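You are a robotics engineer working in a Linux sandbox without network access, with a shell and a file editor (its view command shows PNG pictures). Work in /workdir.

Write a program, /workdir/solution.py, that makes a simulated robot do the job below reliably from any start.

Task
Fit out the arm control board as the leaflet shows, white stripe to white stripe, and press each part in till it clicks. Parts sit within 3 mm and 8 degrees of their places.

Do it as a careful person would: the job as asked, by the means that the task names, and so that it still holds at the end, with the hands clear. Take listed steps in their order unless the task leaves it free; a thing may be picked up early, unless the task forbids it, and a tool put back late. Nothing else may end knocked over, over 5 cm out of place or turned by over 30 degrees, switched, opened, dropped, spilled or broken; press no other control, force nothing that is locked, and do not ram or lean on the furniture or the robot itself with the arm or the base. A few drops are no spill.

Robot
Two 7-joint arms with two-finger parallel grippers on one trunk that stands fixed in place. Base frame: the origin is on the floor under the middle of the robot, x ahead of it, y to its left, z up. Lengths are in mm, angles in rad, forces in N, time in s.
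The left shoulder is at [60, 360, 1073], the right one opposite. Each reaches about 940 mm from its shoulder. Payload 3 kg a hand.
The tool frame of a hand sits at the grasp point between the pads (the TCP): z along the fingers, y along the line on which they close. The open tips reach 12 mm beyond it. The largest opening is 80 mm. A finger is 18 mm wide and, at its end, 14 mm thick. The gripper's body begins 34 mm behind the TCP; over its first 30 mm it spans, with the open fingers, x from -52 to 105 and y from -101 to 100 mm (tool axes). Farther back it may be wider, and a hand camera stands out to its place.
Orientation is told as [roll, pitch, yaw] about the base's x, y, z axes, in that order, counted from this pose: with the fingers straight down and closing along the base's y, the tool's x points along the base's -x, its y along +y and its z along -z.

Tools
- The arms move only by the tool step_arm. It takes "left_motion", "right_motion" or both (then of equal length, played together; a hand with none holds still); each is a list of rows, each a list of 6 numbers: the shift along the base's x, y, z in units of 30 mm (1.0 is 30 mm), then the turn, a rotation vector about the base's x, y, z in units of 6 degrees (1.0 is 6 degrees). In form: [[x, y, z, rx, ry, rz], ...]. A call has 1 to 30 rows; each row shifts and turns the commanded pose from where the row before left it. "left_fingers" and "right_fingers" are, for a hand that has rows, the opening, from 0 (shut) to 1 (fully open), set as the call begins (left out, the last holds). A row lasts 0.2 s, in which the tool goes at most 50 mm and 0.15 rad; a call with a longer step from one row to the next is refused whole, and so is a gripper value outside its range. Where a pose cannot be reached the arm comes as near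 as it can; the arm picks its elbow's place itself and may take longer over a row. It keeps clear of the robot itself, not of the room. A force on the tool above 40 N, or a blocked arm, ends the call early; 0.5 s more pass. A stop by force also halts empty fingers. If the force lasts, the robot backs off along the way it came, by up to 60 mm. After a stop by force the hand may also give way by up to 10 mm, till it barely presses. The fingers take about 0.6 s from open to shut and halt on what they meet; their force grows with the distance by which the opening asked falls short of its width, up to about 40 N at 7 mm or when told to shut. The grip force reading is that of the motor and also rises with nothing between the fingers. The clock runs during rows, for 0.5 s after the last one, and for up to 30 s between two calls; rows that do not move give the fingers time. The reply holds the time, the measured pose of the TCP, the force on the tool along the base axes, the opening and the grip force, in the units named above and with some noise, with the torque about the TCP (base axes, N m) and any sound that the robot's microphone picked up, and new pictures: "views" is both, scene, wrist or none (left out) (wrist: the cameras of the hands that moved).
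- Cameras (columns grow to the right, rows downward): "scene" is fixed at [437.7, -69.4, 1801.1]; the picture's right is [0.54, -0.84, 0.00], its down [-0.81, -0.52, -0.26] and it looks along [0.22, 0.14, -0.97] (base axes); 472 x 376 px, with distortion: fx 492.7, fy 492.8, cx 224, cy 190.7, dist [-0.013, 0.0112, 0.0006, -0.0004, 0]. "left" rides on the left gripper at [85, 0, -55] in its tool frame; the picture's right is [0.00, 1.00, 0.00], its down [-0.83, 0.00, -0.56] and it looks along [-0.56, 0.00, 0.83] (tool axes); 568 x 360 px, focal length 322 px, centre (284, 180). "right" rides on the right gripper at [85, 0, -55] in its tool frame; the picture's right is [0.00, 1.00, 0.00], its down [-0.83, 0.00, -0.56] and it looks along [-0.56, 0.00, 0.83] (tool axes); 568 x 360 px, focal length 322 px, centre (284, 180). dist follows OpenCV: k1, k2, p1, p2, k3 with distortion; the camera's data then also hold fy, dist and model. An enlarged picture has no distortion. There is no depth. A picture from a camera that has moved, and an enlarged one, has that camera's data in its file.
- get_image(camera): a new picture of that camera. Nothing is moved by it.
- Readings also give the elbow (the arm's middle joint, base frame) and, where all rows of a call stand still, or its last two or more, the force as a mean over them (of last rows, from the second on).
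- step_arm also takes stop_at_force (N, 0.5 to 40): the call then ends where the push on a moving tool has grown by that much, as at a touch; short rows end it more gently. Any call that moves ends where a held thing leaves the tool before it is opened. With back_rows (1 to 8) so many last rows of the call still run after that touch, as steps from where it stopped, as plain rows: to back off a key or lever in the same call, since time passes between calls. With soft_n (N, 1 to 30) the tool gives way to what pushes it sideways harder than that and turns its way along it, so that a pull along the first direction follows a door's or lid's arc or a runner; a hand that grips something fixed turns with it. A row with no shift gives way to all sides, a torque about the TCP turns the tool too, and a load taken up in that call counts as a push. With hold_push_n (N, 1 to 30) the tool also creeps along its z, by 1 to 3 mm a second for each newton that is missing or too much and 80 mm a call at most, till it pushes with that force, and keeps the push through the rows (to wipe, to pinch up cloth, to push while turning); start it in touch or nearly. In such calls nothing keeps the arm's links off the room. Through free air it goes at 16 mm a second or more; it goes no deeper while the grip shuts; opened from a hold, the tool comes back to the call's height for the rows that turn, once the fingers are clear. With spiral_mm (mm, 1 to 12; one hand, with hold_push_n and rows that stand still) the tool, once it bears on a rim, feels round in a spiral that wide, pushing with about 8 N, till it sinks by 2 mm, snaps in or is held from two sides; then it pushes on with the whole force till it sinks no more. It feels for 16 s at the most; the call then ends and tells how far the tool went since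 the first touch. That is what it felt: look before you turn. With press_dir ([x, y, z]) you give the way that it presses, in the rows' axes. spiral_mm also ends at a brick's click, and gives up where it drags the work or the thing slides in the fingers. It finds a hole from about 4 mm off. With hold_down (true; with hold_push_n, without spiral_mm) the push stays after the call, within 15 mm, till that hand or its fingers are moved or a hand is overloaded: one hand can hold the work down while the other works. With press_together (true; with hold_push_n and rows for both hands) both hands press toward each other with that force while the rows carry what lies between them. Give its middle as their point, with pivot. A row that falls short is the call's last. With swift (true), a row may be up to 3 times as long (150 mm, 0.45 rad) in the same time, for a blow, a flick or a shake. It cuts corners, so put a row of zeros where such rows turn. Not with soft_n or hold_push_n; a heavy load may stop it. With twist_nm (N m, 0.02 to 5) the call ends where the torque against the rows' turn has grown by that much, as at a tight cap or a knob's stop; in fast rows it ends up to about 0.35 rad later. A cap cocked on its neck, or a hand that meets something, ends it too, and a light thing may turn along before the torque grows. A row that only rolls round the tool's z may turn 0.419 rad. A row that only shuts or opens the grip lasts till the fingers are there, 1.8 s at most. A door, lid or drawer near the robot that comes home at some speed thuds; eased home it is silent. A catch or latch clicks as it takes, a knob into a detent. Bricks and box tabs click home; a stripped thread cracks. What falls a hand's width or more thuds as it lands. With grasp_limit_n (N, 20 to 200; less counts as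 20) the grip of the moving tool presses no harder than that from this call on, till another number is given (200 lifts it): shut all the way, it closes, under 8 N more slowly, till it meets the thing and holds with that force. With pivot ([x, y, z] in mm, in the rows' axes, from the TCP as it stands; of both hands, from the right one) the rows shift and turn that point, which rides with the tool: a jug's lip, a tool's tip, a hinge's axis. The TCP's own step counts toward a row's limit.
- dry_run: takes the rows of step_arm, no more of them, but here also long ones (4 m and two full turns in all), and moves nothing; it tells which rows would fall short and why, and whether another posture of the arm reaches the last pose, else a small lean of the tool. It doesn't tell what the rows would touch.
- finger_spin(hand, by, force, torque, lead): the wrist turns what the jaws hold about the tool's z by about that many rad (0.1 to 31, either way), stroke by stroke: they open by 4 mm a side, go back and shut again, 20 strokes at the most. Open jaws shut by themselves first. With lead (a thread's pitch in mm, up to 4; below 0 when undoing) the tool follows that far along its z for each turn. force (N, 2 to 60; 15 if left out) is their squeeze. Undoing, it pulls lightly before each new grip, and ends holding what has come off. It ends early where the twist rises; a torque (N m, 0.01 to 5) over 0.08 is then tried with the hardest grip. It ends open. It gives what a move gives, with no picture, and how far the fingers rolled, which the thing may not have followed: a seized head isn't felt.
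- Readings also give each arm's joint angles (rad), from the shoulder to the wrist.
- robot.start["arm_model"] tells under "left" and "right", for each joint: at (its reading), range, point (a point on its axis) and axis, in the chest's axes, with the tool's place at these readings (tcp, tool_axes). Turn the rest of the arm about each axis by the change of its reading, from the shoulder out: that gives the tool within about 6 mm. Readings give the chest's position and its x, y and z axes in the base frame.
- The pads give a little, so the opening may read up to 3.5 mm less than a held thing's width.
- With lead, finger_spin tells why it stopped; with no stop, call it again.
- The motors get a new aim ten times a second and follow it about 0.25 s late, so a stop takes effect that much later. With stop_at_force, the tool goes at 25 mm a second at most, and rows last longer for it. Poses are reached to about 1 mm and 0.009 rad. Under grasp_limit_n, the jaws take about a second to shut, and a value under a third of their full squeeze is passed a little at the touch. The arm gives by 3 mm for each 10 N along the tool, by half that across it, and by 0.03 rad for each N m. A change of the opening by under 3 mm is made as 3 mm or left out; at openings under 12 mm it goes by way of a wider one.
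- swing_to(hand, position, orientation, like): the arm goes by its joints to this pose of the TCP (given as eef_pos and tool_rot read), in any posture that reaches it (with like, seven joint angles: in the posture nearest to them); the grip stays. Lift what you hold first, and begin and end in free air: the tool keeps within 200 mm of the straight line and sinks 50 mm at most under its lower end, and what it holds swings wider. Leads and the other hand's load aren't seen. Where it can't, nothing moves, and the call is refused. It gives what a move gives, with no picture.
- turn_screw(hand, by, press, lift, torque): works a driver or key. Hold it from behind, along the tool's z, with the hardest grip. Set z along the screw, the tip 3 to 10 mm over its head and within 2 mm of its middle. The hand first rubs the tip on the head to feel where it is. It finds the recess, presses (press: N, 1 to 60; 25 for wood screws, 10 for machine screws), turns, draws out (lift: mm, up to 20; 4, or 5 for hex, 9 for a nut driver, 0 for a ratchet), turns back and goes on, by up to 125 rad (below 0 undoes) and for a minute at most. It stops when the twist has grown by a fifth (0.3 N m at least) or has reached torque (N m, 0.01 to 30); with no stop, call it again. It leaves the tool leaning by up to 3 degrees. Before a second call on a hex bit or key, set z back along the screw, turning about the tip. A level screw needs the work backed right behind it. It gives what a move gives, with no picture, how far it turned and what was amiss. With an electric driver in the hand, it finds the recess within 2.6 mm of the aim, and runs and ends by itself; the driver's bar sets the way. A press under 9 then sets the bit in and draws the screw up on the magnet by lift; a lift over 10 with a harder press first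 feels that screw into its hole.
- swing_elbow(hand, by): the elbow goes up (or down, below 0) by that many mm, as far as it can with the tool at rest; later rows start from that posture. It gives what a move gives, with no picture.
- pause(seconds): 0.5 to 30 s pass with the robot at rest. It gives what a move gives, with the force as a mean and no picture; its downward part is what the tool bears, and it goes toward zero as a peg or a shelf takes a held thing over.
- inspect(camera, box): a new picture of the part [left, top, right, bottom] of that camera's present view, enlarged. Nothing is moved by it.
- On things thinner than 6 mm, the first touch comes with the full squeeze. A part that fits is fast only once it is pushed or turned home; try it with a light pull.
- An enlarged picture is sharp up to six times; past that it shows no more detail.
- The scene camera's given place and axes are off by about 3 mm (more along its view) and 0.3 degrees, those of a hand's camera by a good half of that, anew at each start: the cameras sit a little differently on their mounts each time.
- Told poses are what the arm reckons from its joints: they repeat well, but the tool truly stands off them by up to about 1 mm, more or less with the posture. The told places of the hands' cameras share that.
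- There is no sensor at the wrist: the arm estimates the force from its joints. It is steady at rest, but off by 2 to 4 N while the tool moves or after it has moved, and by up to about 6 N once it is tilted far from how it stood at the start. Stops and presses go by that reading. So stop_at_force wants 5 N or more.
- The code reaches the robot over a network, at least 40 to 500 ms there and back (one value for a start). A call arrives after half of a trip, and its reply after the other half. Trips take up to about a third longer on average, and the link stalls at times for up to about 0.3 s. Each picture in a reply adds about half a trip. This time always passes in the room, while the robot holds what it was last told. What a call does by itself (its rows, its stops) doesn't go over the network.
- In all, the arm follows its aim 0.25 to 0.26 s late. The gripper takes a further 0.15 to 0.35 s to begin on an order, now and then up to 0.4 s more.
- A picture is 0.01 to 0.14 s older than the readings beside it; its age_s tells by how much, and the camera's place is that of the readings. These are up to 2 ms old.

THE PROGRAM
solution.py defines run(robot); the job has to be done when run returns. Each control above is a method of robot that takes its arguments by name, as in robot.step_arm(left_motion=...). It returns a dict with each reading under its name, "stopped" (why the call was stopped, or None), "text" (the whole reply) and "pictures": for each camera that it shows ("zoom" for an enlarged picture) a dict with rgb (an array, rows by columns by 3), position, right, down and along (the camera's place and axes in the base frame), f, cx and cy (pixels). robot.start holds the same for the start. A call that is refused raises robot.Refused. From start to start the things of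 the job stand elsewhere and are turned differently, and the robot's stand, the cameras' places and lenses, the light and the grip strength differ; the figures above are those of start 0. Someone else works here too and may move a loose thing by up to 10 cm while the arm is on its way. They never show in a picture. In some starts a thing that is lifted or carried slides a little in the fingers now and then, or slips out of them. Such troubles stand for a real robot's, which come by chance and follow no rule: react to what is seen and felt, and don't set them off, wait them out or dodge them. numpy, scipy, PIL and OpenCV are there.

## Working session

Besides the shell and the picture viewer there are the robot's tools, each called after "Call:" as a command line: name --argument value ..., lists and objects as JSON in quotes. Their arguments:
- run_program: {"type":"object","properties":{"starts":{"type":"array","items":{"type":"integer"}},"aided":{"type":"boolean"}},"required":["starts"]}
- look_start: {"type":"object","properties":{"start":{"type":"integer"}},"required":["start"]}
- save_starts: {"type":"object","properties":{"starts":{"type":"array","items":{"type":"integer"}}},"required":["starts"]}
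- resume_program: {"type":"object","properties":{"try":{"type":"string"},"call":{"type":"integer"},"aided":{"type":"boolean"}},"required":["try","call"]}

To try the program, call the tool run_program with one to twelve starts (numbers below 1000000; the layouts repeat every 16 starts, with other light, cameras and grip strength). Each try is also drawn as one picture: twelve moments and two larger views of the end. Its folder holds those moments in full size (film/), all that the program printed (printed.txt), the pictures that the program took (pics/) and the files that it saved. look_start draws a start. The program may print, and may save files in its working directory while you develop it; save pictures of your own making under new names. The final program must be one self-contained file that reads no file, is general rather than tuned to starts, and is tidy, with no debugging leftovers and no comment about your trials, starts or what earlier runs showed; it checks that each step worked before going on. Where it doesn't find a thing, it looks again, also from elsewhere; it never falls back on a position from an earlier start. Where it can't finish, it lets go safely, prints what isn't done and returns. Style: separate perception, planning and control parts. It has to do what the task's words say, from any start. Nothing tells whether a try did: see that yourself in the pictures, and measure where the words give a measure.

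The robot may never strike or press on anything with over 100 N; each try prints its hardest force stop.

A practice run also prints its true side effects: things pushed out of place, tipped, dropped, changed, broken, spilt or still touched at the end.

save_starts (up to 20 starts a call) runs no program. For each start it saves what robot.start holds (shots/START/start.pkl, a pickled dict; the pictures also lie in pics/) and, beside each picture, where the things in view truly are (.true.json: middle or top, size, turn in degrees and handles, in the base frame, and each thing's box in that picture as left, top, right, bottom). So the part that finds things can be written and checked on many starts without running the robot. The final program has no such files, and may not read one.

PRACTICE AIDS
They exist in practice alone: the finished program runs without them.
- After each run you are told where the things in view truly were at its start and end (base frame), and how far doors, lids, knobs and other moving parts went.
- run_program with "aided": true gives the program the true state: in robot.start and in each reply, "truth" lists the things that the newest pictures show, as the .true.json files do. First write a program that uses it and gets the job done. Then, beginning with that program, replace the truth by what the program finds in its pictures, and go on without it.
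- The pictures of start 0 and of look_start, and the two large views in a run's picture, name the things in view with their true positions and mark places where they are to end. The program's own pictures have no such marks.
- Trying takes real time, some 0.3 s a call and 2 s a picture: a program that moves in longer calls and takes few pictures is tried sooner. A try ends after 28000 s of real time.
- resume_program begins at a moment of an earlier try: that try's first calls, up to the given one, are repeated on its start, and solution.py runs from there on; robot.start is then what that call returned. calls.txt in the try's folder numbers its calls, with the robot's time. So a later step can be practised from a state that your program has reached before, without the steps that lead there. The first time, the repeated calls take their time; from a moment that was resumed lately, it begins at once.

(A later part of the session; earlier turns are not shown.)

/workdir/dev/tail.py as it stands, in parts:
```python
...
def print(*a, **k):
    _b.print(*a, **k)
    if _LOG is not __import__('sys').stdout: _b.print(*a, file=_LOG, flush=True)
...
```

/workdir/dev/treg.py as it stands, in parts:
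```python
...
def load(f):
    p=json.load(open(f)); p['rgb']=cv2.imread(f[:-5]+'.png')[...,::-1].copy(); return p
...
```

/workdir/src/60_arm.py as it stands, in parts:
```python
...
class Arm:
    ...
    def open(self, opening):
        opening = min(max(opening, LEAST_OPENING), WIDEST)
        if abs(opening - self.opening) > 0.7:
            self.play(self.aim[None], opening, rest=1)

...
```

```bash
cd /workdir; cat src/30_see.py src/35_recognise.py
```

```text
# ======================================================================================
# Perception
# ======================================================================================

# A tint is (log R/G, log B/G).  Glare and shade spread each colour along a line of tints.
# Rows: colour, how usual it is, the line's two ends, scatter, darkest and brightest value (the mat's green is 100).
SWATCHES = (
    (MAT, 1.0, (-0.26, 0.24), (-0.30, 0.27), 0.022, 50, 185),
    (MAT, 0.8, (-0.18, 0.18), (-0.30, 0.27), 0.03, 15, 80),
    (FOAM, 1.0, (0.29, 0.08), (0.34, 0.07), 0.03, 40, 270),
    (FOAM, 0.6, (0.12, 0.15), (0.38, 0.06), 0.06, 20, 130),
    (TABLE, 1.0, (0.0, 0.0), (0.01, -0.02), 0.025, 60, 280),
    (STEEL, 1.0, (0.0, 0.0), (-0.03, 0.03), 0.03, 20, 260),
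    (STEEL, 0.5, (0.0, 0.0), (-0.25, 0.22), 0.04, 15, 130),
    (LACQUER, 1.0, (-0.46, -0.22), (-0.95, -0.35), 0.05, 35, 110),
    (LACQUER, 1.0, (-0.15, -0.06), (-0.46, -0.22), 0.04, 55, 190),
    (LACQUER, 0.7, (0.0, 0.0), (-0.15, -0.06), 0.03, 130, 280),
    (MOSS, 1.0, (-0.15, -0.11), (-0.5, -0.42), 0.04, 25, 85),
    (MOSS, 0.3, (-0.05, -0.04), (-0.3, -0.25), 0.04, 70, 150),
    (BLACK, 1.0, (0.0, 0.0), (-0.03, 0.02), 0.04, 0, 72),
    (BLACK, 0.3, (0.0, 0.0), (-0.02, 0.01), 0.03, 0, 150),
    (BLACK, 0.3, (0.1, -0.2), (-0.2, 0.2), 0.12, 0, 50),
    (WHITE, 1.0, (0.0, 0.0), (-0.02, 0.01), 0.035, 90, 400),
    (SILVER, 1.0, (0.0, -0.02), (-0.03, 0.03), 0.05, 50, 400),
    (SILVER, 0.3, (0.0, 0.0), (-0.6, 0.6), 0.08, 15, 170),
    (SILVER, 0.1, (0.0, 0.0), (0.01, 0.0), 0.7, 15, 170),
    (GOLD, 1.0, (0.08, -0.3), (0.2, -0.8), 0.08, 40, 280),
    (GOLD, 0.25, (-0.05, 0.0), (0.2, -0.3), 0.18, 30, 300),
    (GREEN, 1.0, (-0.58, -0.41), (-0.84, -0.58), 0.05, 45, 210),
    (GREEN, 0.7, (-0.6, -0.2), (-0.75, -0.45), 0.09, 25, 100),
    (GREEN, 0.4, (-0.3, -0.22), (-0.58, -0.41), 0.04, 130, 250),
    (TEAL, 1.0, (-0.4, 0.0), (-0.88, 0.0), 0.05, 25, 120),
    (TEAL, 0.5, (-0.08, 0.0), (-0.4, 0.0), 0.035, 70, 190),
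    (PURPLE, 1.0, (0.35, 0.65), (0.6, 1.0), 0.11, 20, 270),
    (PURPLE, 0.5, (0.15, 0.35), (0.35, 0.65), 0.1, 15, 300),
    (RED, 1.0, (0.85, 0.0), (1.7, -0.28), 0.13, 30, 300),
    (RED, 0.6, (0.48, 0.0), (0.85, 0.0), 0.06, 130, 320),
    (RED, 0.6, (0.6, 0.2), (1.0, 0.05), 0.12, 15, 100),
    (YELLOW, 1.0, (0.16, -1.0), (0.18, -2.6), 0.09, 45, 260),
    (YELLOW, 0.5, (0.15, -0.55), (0.16, -1.0), 0.08, 30, 280),
    (CYAN, 1.0, (-0.55, 0.37), (-0.98, 0.45), 0.045, 35, 220),
    (CYAN, 0.5, (-0.27, 0.25), (-0.55, 0.37), 0.03, 175, 260),
    (NAVY, 1.0, (-0.4, 0.52), (-0.9, 0.7), 0.055, 20, 220),
    (NAVY, 0.6, (-0.25, 0.38), (-0.4, 0.52), 0.04, 15, 240),
    (HOLLOW, 1.0, (0.0, 0.0), (0.01, 0.0), 0.6, 0, 400),
)
MAT_TINT, TINTS, VALUES = np.array([-0.29, 0.27]), 104, 24


def tint_of(rgb):
    logs = np.log(np.asarray(rgb, np.float32) + 8)
    return logs[..., [0, 2]] - logs[..., 1:2]


def shade_of(rgb):
    """Row of the colour table for each pixel."""
    tints = (np.arcsinh(tint_of(rgb) / 0.4) * 20 + TINTS / 2).astype(np.int32).clip(0, TINTS - 1)
    values = (np.log(rgb.max(-1) / 8 + 1) * 6).astype(np.int32).clip(0, VALUES - 1)
    return (tints[..., 0] * TINTS + tints[..., 1]) * VALUES + values


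@cache
def colour_table():
    """How well each shade suits each colour."""
    steps = 0.4 * np.sinh((np.arange(TINTS) + 0.5 - TINTS / 2) / 20)
    tint = np.stack(np.meshgrid(steps, steps, indexing="ij"), -1).reshape(-1, 1, 2)
    value = 8 * np.exp((np.arange(VALUES) + 0.5) / 6)
    table = np.zeros((TINTS ** 2 * VALUES, OTHER + 1), np.float32)
    for colour, usual, start, end, scatter, darkest, brightest in SWATCHES:
        along = np.subtract(end, start)
        share = np.clip((tint - start) @ along / (along @ along), 0, 1)
        off = np.linalg.norm(tint - start - share[..., None] * along, axis=2) / (scatter + 1.2 / value)
        beyond = np.maximum(np.log((darkest + 8) / value), np.log(value / (brightest + 8))).clip(0)
        suits = usual * np.exp(-0.5 * (off - 0.7).clip(0) ** 2 - 0.5 * (beyond / 0.18) ** 2)
        table[:, colour] = np.maximum(table[:, colour], suits.ravel())
    return table


def white_balance(rgb):
    """Gains that give the blue mat, which fills much of the picture, its usual colour."""
    pixels = cv2.blur(rgb, (5, 5))[::3, ::3].reshape(-1, 3)
    tints, middle = tint_of(pixels), np.array([-0.22, 0.18])
    for radius in (0.25, 0.15, 0.1, 0.06, 0.06):
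        on_mat = np.linalg.norm(tints - middle, axis=1) < radius
        if on_mat.mean() < 0.01:
            return None
        middle = np.median(tints[on_mat], 0)
    red, blue = np.exp(MAT_TINT - middle)
    return np.array([red, 1, blue], np.float32) * 100 / np.median(pixels[on_mat, 1]).astype(np.float32)


class View:
    """A picture with the pose of its camera; screens are the (shape, pose) pairs that may hide things in it."""

    def __init__(self, picture, camera, gains, screens=(), ground=()):
        self.rgb, self.focal = picture["rgb"], picture["f"]
        self.centre = np.array([picture["cx"], picture["cy"]]) - 0.5
        self.size = np.array(self.rgb.shape[1::-1])
        self.camera, self.gains, self.screens, self.ground = camera, gains, list(screens), list(ground)
        self.blurred = {}

    @property
    def eye(self):
        return self.camera[:3, 3]

    def among(self, bodies):
        """The same view, with more things known to be there."""
        view = copy.copy(self)
        view.screens, view.blurred = self.screens + list(bodies), {}
        return view

    def project(self, points):
        local = (points - self.eye) @ self.camera[:3, :3]
        return self.centre + self.focal * local[..., :2] / np.maximum(local[..., 2:], 1e-3)

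    def shows(self, points, border=2):
        pixels = self.project(points)
        return ((pixels >= border) & (pixels < self.size - border)).all(-1)

    def grain(self, point):
        """Size of a pixel at a point."""
        return (point - self.eye) @ self.camera[:3, 2] / self.focal

    def sample(self, points, step):
        """Colours at a 2-D array of points that lie about step apart."""
        blur = int(np.clip(np.round(2 * np.log2(step / self.grain(points.reshape(-1, 3)[0]))), 0, 8))
        if blur not in self.blurred:
            self.blurred[blur] = cv2.GaussianBlur(self.rgb * self.gains, (0, 0), 0.5 * 2 ** (blur / 2))
        pixels = self.project(points).astype(np.float32)
        return cv2.remap(self.blurred[blur], pixels, None, cv2.INTER_LINEAR, borderMode=cv2.BORDER_REPLICATE)

    def cast(self, rays, bodies):
        """Distance to the nearest of the bodies along each ray from the camera, and its colour."""
        depth, colour = np.full(len(rays), np.inf), np.full(len(rays), OTHER)
        for shape, frame in bodies:
            found, tint, _ = shape.cast(apply(inverse(frame), self.eye), rays @ frame[:3, :3])
            colour, depth = np.where(found < depth, tint, colour), np.minimum(found, depth)
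        return depth, colour


class Scan:
    """Lines across the edges of a shape in one view, with the evidence for the edge at each step along them."""

    STEPS = np.arange(-15, 16)

    def __init__(self, view, shape, frame, reach, count):
        grain = view.grain(apply(frame, shape.middle))
        self.step = max(reach / 12, 0.6 * grain)
        self.noise = 0.07 + 0.35 * grain
        eye = apply(inverse(frame), view.eye)
        sight = shape.edge_points - eye
        facing = (shape.edge_sides @ sight[:, :, None] < 0).any((1, 2))
        shown = np.flatnonzero(facing & view.shows(apply(frame, shape.edge_points), 4))
        self.index, self.length = shown[:count], shape.spacing * max(len(shown) / count, 1)
        across, colours = self._visible(view, shape, frame, eye, max(0.3, 1.2 * grain))
        self.local = shape.edge_points[self.index]
        self.points, self.across = apply(frame, self.local), across @ frame[:3, :3].T
        self.offsets = self.STEPS[3:-3] * self.step
        self.evidence = self._evidence(view, colours) if len(self.index) else np.zeros((0, len(self.offsets)))

    def _visible(self, view, shape, frame, eye, aside):
        """Keeps the edge points that nothing hides and that part unlike faces; gives the colours on both sides."""
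        sight = shape.edge_points[self.index] - eye
        across = np.cross(unit(sight), shape.edge_ways[self.index])
        broadside = np.linalg.norm(across, axis=1) > 0.3
        across = unit(across)
        rays = unit(np.vstack([sight, sight - aside * across, sight + aside * across]))
        depth, colours, normals = shape.cast(eye, rays)
        screen = view.cast(rays @ frame[:3, :3].T, view.screens)[0].reshape(3, -1)
        distance = np.linalg.norm(sight, axis=1)
        colours, normals = colours.reshape(3, -1)[1:], normals.reshape(3, -1, 3)[1:]
        seen = (depth[:len(sight)] > distance - 0.15) & (screen.min(0) > distance - 0.5)
        parting = (colours[0] != colours[1]) | (((normals[0] * normals[1]).sum(1) < 0.8) & (colours[0] != OTHER))
        keep = broadside & seen & parting
        self.index = self.index[keep]
        return across[keep], colours[:, keep]

    def _evidence(self, view, colours):
        rgb = view.sample(self.points[:, None] + self.STEPS[:, None] * self.step * self.across[:, None], self.step)
        slope = np.linalg.norm(rgb[:, 2:] - rgb[:, :-2], axis=2)
        peak = cv2.dilate(slope, np.ones((1, 5)))[:, 2:-2] + 1e-3
        floor = 1.5 + 2.5 * np.percentile(slope, 35) + 0.04 * rgb[:, 3:-3].max(2)
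        edge = (slope[:, 2:-2] / peak) ** 4 * peak ** 3 / (peak ** 3 + floor ** 3)
        shades = shade_of(rgb)
        for own, other, side in zip(colours, colours[::-1], (shades[:, :-6], shades[:, 6:])):
            suits = colour_table()[side, np.where(own == OTHER, other, own)[:, None]]
            edge *= np.where((own == OTHER)[:, None], 1 - 0.7 * suits, 0.1 + 0.9 * np.sqrt(suits))
        self.weights = np.where(colours[0] == colours[1], 0.4, 1.0)
        return edge

    def match(self, frame, shift, spread):
        """For each line, how far its edge lies from that of the shape at this pose, and the trust in that."""
        points = apply(frame, self.local)
        gap = self.offsets - ((points + shift - self.points) * self.across).sum(1)[:, None]
        belief = self.evidence * np.exp(-0.5 * (gap / spread) ** 2)
        total = belief.sum(1) + 1e-9
        return points, (belief * gap).sum(1) / total, total / (total + 0.25)


@dataclass
class Fit:
    """A fitted pose, the shift of each view, and the lengths of edge that were looked for and found."""
    pose: np.ndarray
    shifts: np.ndarray
    asked: float
    found: float

    @property
    def support(self):
        return self.found / max(self.asked, 15)


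def fit(shape, frame, views, reaches=(3.0, 1.4, 0.7), doubt=(8, 8, 8, 25, 25, 25), axes=np.eye(3), slack=0.5,
        count=500):
    """Moves a shape from a first guess till its edges lie on those in the views.

    The doubt in the guess is given in mm and degrees along some axes; each view may be off by about slack.
    """
    guess, shifts = frame, np.zeros((len(views), 3))
    firmness = np.repeat(np.broadcast_to(slack, len(views)) ** -2.0, 3)
    spin = np.kron(np.eye(2), axes)
    anchor = spin @ np.diag(1 / np.r_[doubt[:3], np.radians(doubt[3:])] ** 2) @ spin.T
    for reach in reaches:
        scans = [Scan(view, shape, shifted(frame, shift), reach, count) for view, shift in zip(views, shifts)]
        for spread in (5.0, 4.0, 3.0, 2.5, 2.0, 1.5, 1.2):
            middle = apply(frame, shape.middle)
            normal = np.diag(np.r_[np.zeros(6), firmness])
            normal[:6, :6] = anchor
            back = np.r_[apply(guess, shape.middle) - middle, rotvec(guess[:3, :3] @ frame[:3, :3].T)]
            pull = np.r_[anchor @ back, -shifts.ravel() * firmness]
            found = asked = 0.0
            for k, scan in enumerate(scans):
                if not len(scan.index):
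                    continue
                points, gap, trust = scan.match(frame, shifts[k], spread * scan.step)
                trust *= scan.weights
                found, asked = found + trust.sum() * scan.length, asked + scan.weights.sum() * scan.length
                rows = np.hstack([scan.across, np.cross(points - middle, scan.across), scan.across])
                weighed = rows.T * trust * 20 / (max(len(gap), 60) * max(scan.noise, scan.step / 2) ** 2)
                slots = np.r_[0:6, 6 + 3 * k:9 + 3 * k]
                normal[np.ix_(slots, slots)] += weighed @ rows
                pull[slots] += weighed @ gap
            move = np.linalg.solve(normal, pull) * (1.5 if spread > 2.2 else 1.0)
            rotation = from_rotvec(move[3:6])
            frame = pose(middle + move[:3] - rotation @ middle, rotation) @ frame
            shifts += move[6:].reshape(-1, 3)
    return Fit(frame, shifts, asked, found)


def mingled_colours():
    """For a surface of each colour, how readily other colours show on it: print, holes, shade."""
    table = np.eye(OTHER + 1, dtype=np.float32)
    table[LACQUER, [WHITE, BLACK, MOSS, GOLD, GREEN]] = 0.6, 0.4, 0.4, 0.2, 0.2
    table[FOAM, BLACK] = 0.15
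    table[HOLLOW] = table[BLACK] + table[LACQUER]
    table[PRINT] = 0.6
    table[OTHER, [SILVER, BLACK, TABLE, LACQUER]] = 1, 1, 1, 0.5
    return table


MINGLED = mingled_colours()


class Patch:
    """A flat grid of points in a view; at each, the log odds of every colour against what is known to be there."""

    def __init__(self, view, frame, half_size, step):
        self.view, self.frame, self.step = view, frame, step
        across, down = np.meshgrid(*(np.arange(-n, n + 1) * step for n in np.round(np.divide(half_size, step))))
        self.points = apply(frame, np.stack([across, down, 0 * down], -1))
        self.rays = unit(self.points - view.eye)
        depth, colour = view.cast(self.rays.reshape(-1, 3), view.screens + view.ground)
        self.depth = np.where(view.shows(self.points), depth.reshape(down.shape), 0)
        spread = 2 * round(1.8 / step) + 1
        expected = cv2.dilate(MINGLED[colour.reshape(down.shape)], np.ones((spread, spread)))
        self.suits = colour_table()[shade_of(view.sample(self.points, step))]
        self.odds = np.log((self.suits + 0.04) / ((self.suits * expected).max(2, keepdims=True) + 0.04))
        self.odds[self.depth < np.linalg.norm(self.points - view.eye, axis=2) - 30] = 0

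    @staticmethod
    def facing(view, point, radius, step):
        sight = unit(point - view.eye)
        right = unit(np.cross(view.camera[:3, 1], sight))
        return Patch(view, pose(point, np.column_stack([right, np.cross(sight, right), sight])), (radius, radius), step)

    def covered(self, shape, frame):
        """Rows, columns and colours of the grid points at which a shape at this pose would be seen."""
        eye, sight = apply(inverse(frame), self.view.eye), apply(frame, shape.middle) - self.view.eye
        rows, columns = np.nonzero(self.rays @ sight > np.sqrt(max(sight @ sight - shape.radius ** 2, 0)))
        depth, colours, _ = shape.cast(eye, self.rays[rows, columns] @ frame[:3, :3])
        seen = depth < np.minimum(self.depth[rows, columns] + 1.5, 1e4)
        return rows[seen], columns[seen], colours[seen]


class Gallery:
    """Small pictures of a kind of part from all sides, one layer for each of its colours."""

    HALF, SHIFT, ROLLS, SIDES = 11, 8, 36, 300

    def __init__(self, shape):
        self.step = shape.radius / (self.HALF - 0.2)
        self.colours = np.unique(shape.colours[:-1])
        height, angle = np.linspace(-1, 1, 2 * self.SIDES + 1)[1::2], np.arange(self.SIDES) * np.pi * (3 - 5 ** 0.5)
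        sights = np.column_stack([np.cos(angle), np.sin(angle), height / np.sqrt(1 - height ** 2)])
        sights = unit(sights)
        rights = unit(np.cross(sights, UP))
        self.axes = np.stack([rights, np.cross(sights, rights), sights], -1)
        ticks = np.arange(-self.HALF, self.HALF + 1)
        self.inside = np.hypot(*np.meshgrid(ticks, ticks)) <= self.HALF
        cells = np.stack(np.meshgrid(ticks, ticks), -1)[self.inside]
        spots = (cells[:, None] + np.array([(-1, -3), (3, -1), (1, 3), (-3, 1)]) / 8).reshape(-1, 2) * self.step
        layers = []
        for axes in np.array_split(self.axes, 30):
            origins = shape.middle + spots @ np.swapaxes(axes[..., :2], 1, 2) - 100 * axes[:, None, :, 2]
            seen = shape.cast(origins.reshape(-1, 3), np.repeat(axes[..., 2], len(spots), 0))[1]
            layers.append((seen.reshape(len(axes), -1, 4, 1) == self.colours).mean(2, dtype=np.float32))
        self.pictures = np.concatenate(layers).reshape(self.SIDES, -1)
        self.area = self.pictures.sum(1).max()

    def bound(self, patch):
        """A score that no match in the patch exceeds."""
        near = np.linalg.norm(patch.points - patch.frame[:3, 3], axis=2) < (self.HALF + self.SHIFT) * self.step
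        odds = np.sort(patch.odds[near][:, self.colours].max(1).clip(0))
        return odds[-int(self.area * (self.step / patch.step) ** 2):].sum() * patch.step ** 2

    def match(self, patch):
        """For each roll and side: the rotation of the part, its best score, and where its middle then appears."""
        odds = cv2.GaussianBlur(patch.odds[..., self.colours], (0, 0), 0.4 * self.step / patch.step)
        ticks = np.arange(-self.HALF - self.SHIFT, self.HALF + self.SHIFT + 1)
        grid = np.stack(np.meshgrid(ticks, ticks), -1) * self.step
        shifts = grid[self.HALF:-self.HALF, self.HALF:-self.HALF]
        tried = np.linalg.norm(shifts, axis=2) <= (self.SHIFT + 0.01) * self.step
        rows, columns = (a[:, None] + b for a, b in zip(np.nonzero(tried), np.nonzero(self.inside)))
        windows = rows * len(ticks) + columns
        rolls = turn("z", np.arange(self.ROLLS) * 360 / self.ROLLS)
        scores, places = [], []
        for roll in rolls:
            pixels = (grid @ roll[:2, :2].T / patch.step + len(odds) // 2).astype(np.float32)
            turned = cv2.remap(odds, pixels, None, cv2.INTER_LINEAR).reshape(len(ticks) ** 2, -1)
            table = turned.take(windows, 0).reshape(len(windows), -1) @ self.pictures.T
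            scores.append(table.max(0) * self.step ** 2)
            places.append(apply(patch.frame, shifts[tried][table.argmax(0)] @ roll[:, :2].T))
        rotations = (patch.frame[:3, :3] @ rolls)[:, None] @ np.swapaxes(self.axes, 1, 2)
        return rotations, np.array(scores), np.array(places)

    def nearest(self, patch, rotations):
        """Roll and side under which a patch shows the part at each of these rotations."""
        local = patch.frame[:3, :3].T @ rotations
        side = (local[..., 2, :] @ self.axes[..., 2].T).argmax(-1)
        right = (local @ self.axes[side][..., :1])[..., 0]
        roll = np.round(np.arctan2(right[..., 1], right[..., 0]) / (2 * np.pi) * self.ROLLS).astype(int)
        return roll % self.ROLLS, side


@cache
def gallery(kind):
    return Gallery(kind.shape)


def guesses(kind, patches, count=5):
    """Rough poses of a part in some patches, each with its score, best first."""
    matches = [gallery(kind).match(patch) for patch in patches]
    rotations = matches[0][0].reshape(-1, 3, 3)
    cells = [gallery(kind).nearest(patch, rotations) for patch in patches]
    total = sum(scores[cell] for (_, scores, _), cell in zip(matches, cells))
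    found = []
    for _ in range(count):
        best = total.argmax()
        normal, pull = 0.002 * np.eye(3), 0.002 * patches[0].frame[:3, 3]
        for patch, (_, _, places), (roll, side) in zip(patches, matches, cells):
            ray = unit(places[roll[best], side[best]] - patch.view.eye)
            across = np.eye(3) - np.outer(ray, ray)
            normal, pull = normal + across, pull + across @ patch.view.eye
        middle = np.linalg.solve(normal, pull)
        found.append((total[best], pose(middle - rotations[best] @ kind.shape.middle, rotations[best])))
        total[(rotations * rotations[best]).sum((1, 2)) > 1 + 2 * np.cos(np.radians(35))] = -np.inf
    return found


@dataclass(eq=False)
class Part:
    """A part with its pose; the rest tells how well the views bore that out, and how near another reading came."""
    kind: Kind
    pose: np.ndarray
    score: float = 0.0
    support: float = 0.0
    likeness: float = 0.0
    rival: float = 0.0
    views: list = field(default_factory=list)

    @property
    def middle(self):
        return apply(self.pose, self.kind.shape.middle)

    @property
    def boxes(self):
        return self.kind.boxes.placed(self.pose)

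    @property
    def body(self):
        return self.kind.shape, self.pose

    @property
    def plausible(self):
        return self.support > 0.38 and self.likeness > 0.45 and self.score > 100 * len(self.views)

    @property
    def certain(self):
        return self.plausible and self.support > 0.5 and self.rival < 0.93

    def moved(self, frame):
        return replace(self, pose=frame @ self.pose)

    def agrees(self, other, distance=2.0, angle=15.0):
        """Whether another reading gives the same kind and about the same pose."""
        poses = other.pose @ pose(rotation=turn("z", [0] if self.kind.keyed else [0, 180]))
        return (self.kind is other.kind and np.linalg.norm(self.middle - other.middle) < distance
                and min(difference(self.pose, frame)[1] for frame in poses) < angle)


def patches_of(kind, views, point):
    return [Patch.facing(view, point, *((90, 1.2) if kind is FAN else (44, 0.55))) for view in views]


def sinking(shape, frame, ground):
    """How deep a shape at this pose would reach into the ground."""
    corners = apply(frame, shape.corners)
    lowest = corners[corners[:, 2].argmin()]
    depths = [body.cast(apply(inverse(place), lowest + 40 * UP), -place[2:3, :3])[0][0] for body, place in ground]
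    return max(40 - min(depths, default=40), 0)


def measure(kind, guess, patches, **options):
    """Fits a part to the edges in some patches, and scores it by edges and colours."""
    views = [patch.view for patch in patches]
    fitted = fit(kind.shape, guess, views, **options)
    score, area, alike = 6 * (fitted.found - 0.35 * fitted.asked), 0.0, 0.0
    for patch, shift in zip(patches, fitted.shifts):
        cells = patch.covered(kind.shape, shifted(fitted.pose, shift))
        score += patch.odds[cells].sum() * patch.step ** 2
        alike += patch.suits[cells].sum() * patch.step ** 2
        area += len(cells[0]) * patch.step ** 2
    score -= 0.05 * abs(score) * max(sinking(kind.shape, fitted.pose, views[0].ground) - 1, 0)
    kept = [view.among([]) for view in views]
    return Part(kind, fitted.pose, score, fitted.support, alike / max(area, 1), views=kept)


def lookalikes(part, patches):
    """Poses in which a part looks much the same: turned over, or slid along a line of sight or by one pin."""
    kind, middle = part.kind, part.kind.shape.middle
    turns = [turn("x", 180)] + [turn(axis, 180) for axis in "yz" if kind.keyed]
    if kind is RELAY:
        turns, middle = turns + [turn("z", 90), turn("x", 90), turn("x", -90)], kind.boxes.centre[0]
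    elif kind in (MOTOR_PLUG, RED_FUSE, BLUE_FUSE):
        turns += [turn("y", 90), turn("y", -90)]
    poses = [part.pose @ pose(middle - rotation @ middle, rotation) for rotation in turns]
    slides = [3.4 * patch.frame[:3, 2] for patch in patches[:2] if patches[1:]]
    if GOLD in kind.shape.colours:
        slides.append(2.54 * part.pose[:3, 1])
    return poses + [shifted(part.pose, way) for slide in slides for way in pair(slide)]


def best_of(parts):
    return max(parts, key=lambda part: part.score, default=None)


def contest(parts, patches, **options):
    """The best of some readings and of their lookalikes; patches gives the patches for a kind."""
    for _ in range(3):
        best = best_of(parts)
        shown = patches(best.kind)
        parts = parts + [measure(best.kind, guess, shown, **options) for guess in [best.pose] + lookalikes(best, shown)]
        if best_of(parts).score < 1.03 * best.score:
            break
    best = best_of(parts)
    rivals = [part.score for part in parts if not best.agrees(part, 4.0)]
    return replace(best, rival=max(rivals, default=0) / max(best.score, 1))


def recognise(views, point, kinds, **options):
    """The part of one of these kinds that best explains the views around a point; None if none does."""
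    sized = cache(lambda large: patches_of(FAN if large else None, views, point))

    def patches(kind):
        return sized(kind is FAN)

    bounds = {kind: sum(gallery(kind).bound(patch) for patch in patches(kind)) for kind in kinds}
    rough = []
    for kind in sorted(kinds, key=bounds.get, reverse=True):
        if bounds[kind] > max([100] + [0.9 * score for score, _, _ in rough]):
            rough += [(score, kind, guess) for score, guess in guesses(kind, patches(kind))]
    rough = sorted(rough, key=lambda entry: -entry[0])[:8]
    parts = [measure(kind, guess, patches(kind), reaches=(*((8, 3.5) if kind is FAN else (3,)), 1.5, 0.8), **options)
             for score, kind, guess in rough if score > max(0.6 * rough[0][0], 50)]
    return contest(parts, patches, **options) if parts else None


def find_again(expected, views, slack):
    """A part that should be about where it is expected; another reading of it has to be clearly the better one."""
    kind = expected.kind
    patches = patches_of(kind, views, expected.middle)
    depth = 4 if views[1:] else 0.25
    options = dict(doubt=(4, 4, depth, 10, 10, 10), axes=patches[0].frame[:3, :3], slack=slack)
    part = measure(kind, expected.pose, patches, reaches=(4, 2, 1, 0.6), **options)
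    rival = contest([part], lambda _: patches, **options)
    if rival.support < 0.5:
        rival = best_of([rival, recognise(views, expected.middle, [kind], **options) or rival])
    margin = 0.02 if rival.agrees(part, 8.0) else 0.12
    return rival if rival.score > part.score + margin * max(part.score, 1000) else part


def is_gone(part, view):
    """Whether a view shows the bare bench where a part should lie."""
    if not view.shows(part.middle, 20):
        return False
    patch = Patch.facing(view, part.middle, part.kind.shape.radius + 2, 1.0)
    odds = patch.odds[patch.covered(*part.body)]
    return len(odds) > 50 and odds.mean() < -0.7


def strange_spots(view, board, middle, half_size):
    """Points on the bench, with their strengths, where a view shows something that is not known to be there."""
    patch = Patch(view, board @ pose((*middle, MAT_TOP + 11)), half_size, 1.2)
    local = apply(inverse(board), patch.points)
    on_bench = (local[..., 0] > -258) & (local[..., 0] < 175) & (np.abs(local[..., 1]) < 378)
    strange = (patch.odds[..., BLACK:HOLLOW].max(2) > 1.7) & on_bench
    strange = cv2.morphologyEx(strange.astype(np.uint8), cv2.MORPH_OPEN, np.ones((3, 3)))
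    strength = cv2.GaussianBlur(strange.astype(np.float32), (0, 0), 5)
    peaks = (strength >= cv2.dilate(strength, np.ones((13, 13)))) & (strength > 0.1)
    rays, plane = patch.rays[peaks], np.linalg.norm(patch.points[peaks] - view.eye, axis=1)
    depths = np.clip(patch.depth[peaks] + 9 / rays[:, 2], plane - 30, plane + 3)
    return list(zip(strength[peaks], view.eye + rays * depths[:, None]))


def registered(view, board):
    """The view with its camera shifted so that the board is seen where it is known to be."""
    view, screens = view.among([]), view.screens
    view.screens = [body for body in screens if body[0] is not BOARD]
    fitted = fit(BOARD, board, [view], reaches=(5.5, 2.5, 1.2, 0.7), doubt=(0.01,) * 6, slack=0.8, count=900)
    view.screens = screens
    if fitted.support > 0.3:
        view.camera = shifted(view.camera, -fitted.shifts[0])
    return view
```

```bash
cd /workdir; cat src/37_find.py src/40_bench.py src/50_route.py; cat dev/tail.py
```

```text
def find_board(view):
    """Rough pose of the circuit board, as the green oblong in a view from above; None if there is none."""
    step = 3.0
    x, y = np.meshgrid(np.arange(350, 900, step), np.arange(-330, 330, step), indexing="ij")
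    ticks = np.arange(-52, 53) * step
    best = (0.45, None)
    for height, yaw in itertools.product(range(700, 821, 20), range(-20, 21, 4)):
        points = np.stack([x, y, np.full(x.shape, height)], -1)
        tint = tint_of(view.sample(points, step))
        green = ((tint[..., 0] < -0.09) & (tint[..., 1] < -0.03) & view.shows(points)).astype(np.float32)
        along, across = np.abs(np.stack(np.meshgrid(ticks, ticks, indexing="ij"), -1) @ turn("z", yaw)[:2, :2]).T
        inside, rim = (along.T < 70) & (across.T < 105), (along.T < 85) & (across.T < 120)
        kernel = inside / inside.sum() - (rim & ~inside) / (rim & ~inside).sum()
        score = cv2.filter2D(green, -1, kernel.astype(np.float32), borderType=cv2.BORDER_CONSTANT)
        if score.max() > best[0]:
            best = score.max(), pose(points.reshape(-1, 3)[score.argmax()], turn("z", yaw))
    return best[1]


def find_leaflet(view, board):
    """Pose of the leaflet behind the board, by its dark drawings; None if they are not seen."""
    step = 5.0
    y, z = np.meshgrid(np.arange(-400, 401, step), np.arange(0, 300, step))
    cells = np.stack([0 * y, y, z], -1)
    card = np.abs(y[0]) <= 205
    dark = sum((np.abs(y - a) < w / 2) & (np.abs(z - b) < h / 2) for a, b, w, h in DRAWINGS)[:, card].astype(np.float32)
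    best = (0.33, None)
    for x, yaw in itertools.product(np.arange(110, 290, 4.0), np.arange(-24, 25, 2.0)):
        frame = board @ pose((x, 0, TABLE_TOP), turn("z", yaw) @ turn("y", LEAFLET_LEAN))
        points = apply(frame, cells)
        grey = view.sample(points, step).max(2)
        score = cv2.matchTemplate(-grey, dark, cv2.TM_CCOEFF_NORMED)[0]
        if score.max() > best[0]:
            best = score.max(), frame @ pose((0, y[0, score.argmax()] + 205, 0))
    return best[1]


@dataclass
class Bench:
    """What is known of the work place."""
    board: np.ndarray = None
    leaflet: np.ndarray = None
    loose: list = field(default_factory=list)
    fitted: list = field(default_factory=list)
    blemishes: list = field(default_factory=list)

    def fixtures(self):
        if self.board is None:
            return Boxes.from_limits([(250, 1500, -900, 900, 0, 850), (680, 1500, -900, 900, 0, 1020)])
        neighbours = [(x, 450, side * y, side * 900, MAT_TOP, top)
                      for side in (-1, 1) for x, y, top in ((-250, 425, 60), (220, 460, 260))]
        limits = [TABLE_LIMITS, MAT_LIMITS, PLATE_LIMITS, np.add(CIRCUIT_LIMITS, (0, 0, 0, 0, PLATE_TOP, 0.5)),
                  (430, 900, -900, 900, -100, 900), *FOAM_PADS, *neighbours, *(limits for _, limits in sockets())]
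        if self.leaflet is None:
            frame = self.board @ pose((130, 0, TABLE_TOP), turn("y", LEAFLET_LEAN))
            leaflet = Boxes.from_limits([np.multiply(LEAFLET_LIMITS, (1, 1, 1.8, 1.8, 1, 1))]).placed(frame)
        else:
            leaflet = Boxes.from_limits([np.add(LEAFLET_LIMITS, (-4, 0, -6, 6, 0, 6))]).placed(self.leaflet)
        return Boxes.join([Boxes.from_limits(limits).placed(self.board), leaflet])

    def parts(self, without=()):
        return [part for part in self.loose + self.fitted if part not in without]

    def obstacles(self, without=()):
        return Boxes.join([self.fixtures()] + [part.boxes for part in self.parts(without)])

    def screens(self):
        """The fixed things that stand up from the table."""
        known = ((BOARD, self.board), (PADS, self.board), (LEAFLET, self.leaflet))
        return [body for body in known if body[1] is not None]

    def ground(self):
        return [] if self.board is None else [(GROUND, self.board)]

    def bodies(self, without=()):
        return [part.body for part in self.parts(without)]

    def lies_free(self, part):
        """Whether a part lies along the middle of a foam pad, with no other near it."""
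        place = apply(inverse(self.board), part.middle)
        alone = all(gaps(part.boxes, other.boxes, 30).min() > 25 for other in self.loose if other is not part)
        return alone and abs(abs(place[1]) - PAD_MIDDLE) < 20 and -140 < place[0] < 80

    def missing(self):
        """The kinds of which fewer parts are known than the board takes."""
        known = [part.kind for part in self.parts()]
        needed = [seat.kind for step in STEPS for seat in step]
        return [kind for kind in KINDS if known.count(kind) < needed.count(kind)]

    def unfinished(self):
        """The kinds of which not all parts are fitted."""
        return replace(self, loose=[]).missing()


# ======================================================================================
# Planning
# ======================================================================================

ROW_SHIFT, ROW_TURN, MOST_ROWS = 42.0, 7.5, 30


def limb(start, end, half_width, overhang):
    """Boxes along rows of segments."""
    along = unit(end - start)
    side = unit(np.cross(along, (0.13, 0.21, 1.0)))
    half = np.full(start.shape, float(half_width))
    half[:, 0] = np.linalg.norm(end - start, axis=1) / 2 + overhang
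    return Boxes((start + end) / 2, np.stack([along, side, np.cross(along, side)], -1), half)[:, None]


def arm_boxes(arm, tools, joints, hand):
    """For rows of tool poses: the given boxes of the hand, then the wrist and the forearm."""
    points = arm.chain.forward(joints)[1]
    groups = [hand.placed(tools), limb(points[:, 5], backed(tools, 205)[:, :3, 3], 48, 45),
              limb(points[:, 3], points[:, 5], 52, 0)]
    return Boxes(*(np.concatenate([getattr(g, name) for g in groups], 1) for name in ("centre", "axes", "half")))


def line(start, goal, shift=ROW_SHIFT):
    """Rows of poses on the straight way to a goal."""
    distance, angle = difference(start, goal)
    count = max(1, int(np.ceil(max(distance / shift, angle / ROW_TURN))))
    return blend(start, goal, np.arange(1, count + 1) / count)


def sweep(chain, corners, joints):
    """Rows of poses along a chain of points; on its longest leg the tool turns as its joints do."""
    start, goal = corners[0], corners[-1]
    rows, turning = [], len(corners) // 2 - 1
    for index, (a, b) in enumerate(zip(corners, corners[1:])):
        if index != turning:
            rotation = (start if index < turning else goal)[:3, :3]
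            rows.append(line(pose(a[:3, 3], rotation), pose(b[:3, 3], rotation)))
            continue
        shares = np.linspace(0, 1, 25)
        tools = chain.forward(joints[0] + shares[:, None] * (joints[1] - joints[0]))[0]
        tools = tools @ blend(inverse(tools[0]) @ start, inverse(tools[-1]) @ goal, shares)
        turns = np.linalg.norm(rotvec(np.swapaxes(tools[1:, :3, :3], 1, 2) @ tools[:-1, :3, :3]), axis=1)
        cost = np.maximum(np.degrees(turns) / ROW_TURN, np.linalg.norm(b[:3, 3] - a[:3, 3]) / 24 / ROW_SHIFT) + 1e-6
        marks = np.r_[0, np.cumsum(cost)]
        at = np.interp(np.linspace(0, marks[-1], int(marks[-1]) + 2)[1:], marks, shares)
        rotations = Slerp(shares, Rotation.from_matrix(tools[:, :3, :3]))(at).as_matrix()
        rows.append(pose(a[:3, 3] + at[:, None] * (b[:3, 3] - a[:3, 3]), rotations))
    return np.concatenate(rows)


def plan_routes(arm, goal, obstacles, margin=15.0):
    """Yields ways that take an arm to a goal clear of the obstacles, best first, each as rows of poses."""
    solved, room = arm.chain.solve(goal[None])
    if room[0] < 0:
        return
    start, joints = arm.aim, (arm.joints, solved[0])
    ways = [[start, goal]]
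    for height in (850, 900, 970, 1050):
        lifted = [shifted(end, UP * max(height - end[2, 3], 0)) for end in (start, goal)]
        ways.append([start, *lifted, goal])
    for pull in ((-80, 0, 40), (0, 100 * arm.sign, 40), (-120, 160 * arm.sign, 100)):
        ways.append([start, shifted(start, pull), shifted(goal, pull), goal])
    ways.append([start, backed(start, 70), backed(goal, 70), goal])
    tight = []
    for corners in ways:
        rows = sweep(arm.chain, corners, joints)
        steps = np.concatenate([start[None], rows])
        probes = np.concatenate([steps[:1]] + [blend(a, b, (1 / 3, 2 / 3, 1)) for a, b in zip(steps, rows)])
        postures, room = arm.chain.solve(steps)
        if room[1:].min() < 0:
            continue
        postures = postures[(np.arange(len(probes)) + 1) // 3]
        clear = gaps(arm_boxes(arm, probes, postures, arm.boxes), obstacles, margin)
        travelled = np.r_[0, np.cumsum(np.linalg.norm(np.diff(probes[:, :3, 3], axis=0), axis=1))][:, None]
        needed = np.minimum(clear[0] - 1.5 + 0.1 * travelled, clear[-1] - 1.5 + 0.1 * (travelled[-1] - travelled))
        lack = (np.minimum(needed, margin - 1) - clear).max()
        if lack <= 0:
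            yield rows
        elif clear[1:-1].min() > min(3, clear[0].min(), clear[-1].min()):
            tight.append((lack, rows))
    yield from (rows for _, rows in sorted(tight, key=lambda way: way[0]))


def directions(azimuths, elevations):
    """Unit vectors for all pairs of these angles, in degrees."""
    azimuth, elevation = np.radians(np.array(list(itertools.product(azimuths, elevations)))).T
    level = np.cos(elevation)
    return np.column_stack([level * np.cos(azimuth), level * np.sin(azimuth), np.sin(elevation)])


def effort(arm, joints, room):
    """Cost of a posture: its way from the present one, and its nearness to the joints' limits."""
    return 0.12 * np.abs(joints - arm.joints).sum(1) + 3 * (0.35 - room).clip(0)


def plan_viewpoints(arm, target, sides, distance, obstacles, merits=0.0):
    """Tool poses, best first, at which the camera looks at a target from one of these sides."""
    level = unit(np.cross(sides, (0.999, 0.01, 0.04)))
    cameras = pose(target + distance * sides, np.stack([level, np.cross(-sides, level), -sides], -1))
    rolls = pose(rotation=turn("z", np.arange(0, 360, 30)))
    tools = (cameras[:, None] @ rolls @ inverse(arm.mount)).reshape(-1, 4, 4)
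    merits = np.repeat(np.broadcast_to(merits, len(sides)), len(rolls))
    free = gaps(arm.boxes.placed(tools), obstacles, 20).min(1) > 18
    tools, merits = tools[free], merits[free]
    if not len(tools):
        return tools
    joints, room = arm.chain.solve(tools)
    good = (room > 0.1) & (gaps(arm_boxes(arm, tools, joints, arm.boxes[:1]), obstacles, 20).min(1) > 18)
    return tools[good][np.argsort((effort(arm, joints, room) - merits)[good])]


# ---- development wrapper ----
import time as _time, pickle as _pickle, os as _os, io as _io, traceback as _tb, re as _re
np.set_printoptions(precision=1, suppress=True, linewidth=200)
_S = dict(n=0, t0=_time.time(), truth=None, shown=0, tt=0.0, calltime=0.0)
import builtins as _b, resource as _res
_LOG = open('log.txt', 'a') if not globals().get('OFFLINE') else __import__('sys').stdout
def say(*a):
    _b.print(f"[{_S['n']} {_time.time()-_S['t0']:.0f}s]", *(f'{x:.2f}' if isinstance(x, (float, np.floating)) else x for x in a), flush=True, file=_LOG)
def print(*a, **k):
    _b.print(*a, **k)
    if _LOG is not __import__('sys').stdout: _b.print(*a, file=_LOG, flush=True)
def _final(job):
    try:
        b = job.bench.board[:3, 3]; arm = job.scout.aim(b, ABOVE, 260, ABOVE[:, 2] // 1)
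        v = arm.picture(b, 235); x, y = np.meshgrid(np.arange(80, -80, -.4), np.arange(115, -115, -.4), indexing='ij')
        cv2.imwrite('dbg/final.jpg', cv2.remap(v.rgb[..., ::-1], v.project(apply(job.bench.board, np.stack([x, y, 0 * x + 12], -1))).astype(np.float32), None, cv2.INTER_CUBIC))
        _pickle.dump((job.bench.board, _S['truth']), open('dbg/final.pkl', 'wb'))
    except Exception as e: say('no final', e)
def _truth_off(part):
    T = [t for t in _S['truth'] or [] if max(t['size']) < 100]
    if not T: return ''
    t = min(T, key=lambda t: np.linalg.norm(t['centre'] - part.middle))
    return f"| true {t['name'][:8]} {part.middle - t['centre']} tilt {np.degrees(np.arccos(part.pose[2,2].clip(-1,1))):.0f}/{t.get('tilt')}"
def show(tag, part, views, point, before=None):
    _S['shown'] += 1; ims = []
    for v in views:
        im = v.rgb[..., ::-1].copy()
        if part is not None:
            s = Scan(v, part.kind.shape, part.pose, .7, 4000)
            if len(s.index):
                t = s.match(part.pose, np.zeros(3), 1.5 * s.step)[2]
                for (u, w), q in zip(v.project(s.points), t):
                    if 0 <= u < im.shape[1] and 0 <= w < im.shape[0]: cv2.circle(im, (int(u*16), int(w*16)), 10, (0,255,255) if q > .4 else (0,0,255), -1, cv2.LINE_8, 4)
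        ims.append(im)
    _os.makedirs('dbg', exist_ok=True); cv2.imwrite(f"dbg/{_S['n']:04d}_{tag}.jpg", np.hstack(ims), [cv2.IMWRITE_JPEG_QUALITY, 85])
    if part is None: return say(tag, 'none at', point)
    d = '' if before is None else f'moved {part.middle - before.middle} {difference(part.pose, before.pose)[1]:.0f}deg'
    say(tag, len(views), part.kind.name[:10], part.middle, f'sc {part.score:.0f} sup {part.support:.2f} like {part.likeness:.2f} riv {part.rival:.2f}', d, _truth_off(part))
_NAMED = {**{'k%d' % i: k for i, k in enumerate(KINDS)}, **{'s%d' % i: s for i, s in enumerate(sum(STEPS, []))}, 'BOARD': BOARD, 'PADS': PADS, 'GROUND': GROUND, 'LEAFLET': LEAFLET}
_SAVED = {}
class _P(_pickle.Pickler):
    def persistent_id(s, o):
        for n, x in _NAMED.items():
            if o is x: return n
        if isinstance(o, _Robot): return 'robot'
        if isinstance(o, View):
            if id(o) not in _SAVED:
                name = _os.path.abspath(f'ck/v{len(_SAVED)}.pkl'); _SAVED[id(o)] = (name, o)
                _pickle.dump(dict(rgb=cv2.imencode('.png', o.rgb)[1], f=o.focal, cx=o.centre[0]+.5, cy=o.centre[1]+.5, camera=o.camera, gains=o.gains, screens=[(next((n for n, x in _NAMED.items() if sh is x or sh is getattr(x, 'shape', None)), None), fr) for sh, fr in o.screens], ground=[fr for _, fr in o.ground]), open(name, 'wb'))
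            return 'view:' + _SAVED[id(o)][0]
        if isinstance(o, type) and globals().get(o.__name__) is o: return 'cls:' + o.__name__
class _U(_pickle.Unpickler):
    def persistent_load(s, n):
        if n == 'robot': return _S.get('robot')
        if n.startswith('cls:'): return globals()[n[4:]]
        if n.startswith('view:'):
            d = _pickle.load(open(n[5:], 'rb')); d['rgb'] = cv2.imdecode(d['rgb'], 1)
            return View(d, d['camera'], d['gains'], [(getattr(_NAMED[k], 'shape', _NAMED[k]), fr) for k, fr in d['screens'] if k], [(GROUND, fr) for fr in d['ground']])
        return _NAMED[n]
def _plain(o, skip=()): return {k: v for k, v in vars(o).items() if k not in skip}
def checkpoint(job):
    _os.makedirs('ck', exist_ok=True)
    pp = lambda p: p and dict(vars(p))
    st = dict(board=job.bench.board, leaflet=job.bench.leaflet, loose=[pp(p) for p in job.bench.loose], fitted=[pp(p) for p in job.bench.fitted],
              arms=[dict(_plain(a, ('robot', 'bench', 'other', 'chain', 'held', 'lens', 'reading')), held=pp(a.held)) for a in job.arms],
              reading={k: v for k, v in job.arms[0].reading.items() if k != 'pictures'}, job=_plain(job, ('bench', 'arms', 'scout', 'handler')), start=_S['start'], n=_S['n'])
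    with open(f"ck/{_S['n']}.pkl", 'wb') as f: _P(f).dump(st)
def restore(path, robot):
    st = _U(open(path, 'rb')).load(); robot.start = _S['start'] = st['start']; job = Job(robot); b = job.bench
    b.board, b.leaflet, b.loose, b.fitted = st['board'], st['leaflet'], [Part(**p) for p in st['loose']], [Part(**p) for p in st['fitted']]
    for a, d in zip(job.arms, st['arms']): d.pop('rest', 0); vars(a).update(d); a.held = d['held'] and Part(**d['held']); a.reading = st['reading']
    vars(job).update(st['job']); _S['n'] = 0; say('restored', path)
    return job
class _Robot:
    def __init__(s, r): s.r = r; s.start = r.start; s.Refused = r.Refused
    def __getattr__(s, n):
        def f(**k):
            t = _time.time(); r = getattr(s.r, n)(**k); _S['n'] += 1; _S['calltime'] += _time.time() - t
            if r.get('truth'): _S['truth'] = r['truth']
            odd = [l for l in r['text'].split('\n') if l and ('out of reach' in l or not _re.match(r'(time_s|left|right|chest|truth)', l))] if n == 'step_arm' else []
            odd = [o for o in odd if not o.startswith('stops so far')]
            if n == 'dry_run' and 'short' in r['text']: say('  dry', r['text'][:5], r['text'].split('(', 1)[-1][:110])
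            if r['stopped'] or odd: say('  >>', r['stopped'] and r['stopped'].split('; the commanded')[0], '|', ' / '.join(o for o in odd if o != r['stopped'])[:300])
            return r
        return f
_run = run
def run(robot):
    robot = _S['robot'] = _Robot(robot); _S['t0'] = _time.time()
    if 'arm_model' in robot.start:
        _S['start'] = dict(robot.start, pictures={k: dict(p, rgb=np.zeros(p['rgb'].shape[:2] + (0,))) for k, p in robot.start['pictures'].items()})
    try:
        if RESUME:
            job = restore(RESUME, robot); job.scout.prepare = lambda: None; sv = job.scout.survey
            job.scout.survey = lambda *a, **k: None if k.get('rounds') == 2 and not a else sv(*a, **k)
            try: job.work()
            except Trouble as t: print('Stopped', t)
            job.finish()
        else: _run(robot)
    except SystemExit: pass
    except Exception: print(_tb.format_exc())
    say('END calltime', _S['calltime'], 'cpu', _time.process_time(), 'MB', _res.getrusage(0).ru_maxrss // 1024)
```

```bash
cd /workdir; export OPENBLAS_NUM_THREADS=1; cat > tmp/leaf.py <<'E'
import pickle, cv2, numpy as np
ims=[]
for n in range(16):
    d=pickle.load(open(f'data/s{n}.pkl','rb'))
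    if n==0: print(type(d), d.keys() if isinstance(d,dict) else len(d))
    pics=d['pics'] if isinstance(d,dict) else d
    if n==0: print([ (p.get('tag') if isinstance(p,dict) else p[0]) for p in pics])
    L=[p for p in pics if (p.get('tag') if isinstance(p,dict) else p[0])=='leaf']
    if L:
        p=L[0] if isinstance(L[0],dict) else L[0][-1]
        im=cv2.imdecode(p['rgb'],1)[...,::-1]
        ims.append(im)
print(len(ims))
while len(ims)%4: ims.append(0*ims[0])
cv2.imwrite('tmp/leafs.png', np.vstack([np.hstack(ims[i:i+4]) for i in range(0,len(ims),4)]))
E
python tmp/leaf.py
```

```text
<class 'dict'> dict_keys(['pics', 'truth', 'board', 'start'])
['over', 'wide', 'tile', 'tile', 'tile', 'tile', 'tile', 'tile', 'far', 'far', 'far', 'far', 'far', 'finger', 'finger', 'finger', 'near', 'near', 'near', 'near', 'near', 'near', 'near', 'near', 'near', 'near', 'board', 'board', 'wide', 'tile', 'tile', 'tile', 'tile', 'tile', 'tile', 'far', 'far', 'far', 'far', 'far', 'far', 'far', 'far', 'far', 'far', 'far', 'finger', 'finger', 'finger', 'near', 'near', 'near', 'near', 'near', 'near', 'near', 'near', 'near', 'near', 'near', 'near', 'near', 'near', 'near', 'near', 'near', 'near', 'near', 'near', 'near', 'near', 'board', 'board', 'leaf', 'leafz']
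16
```

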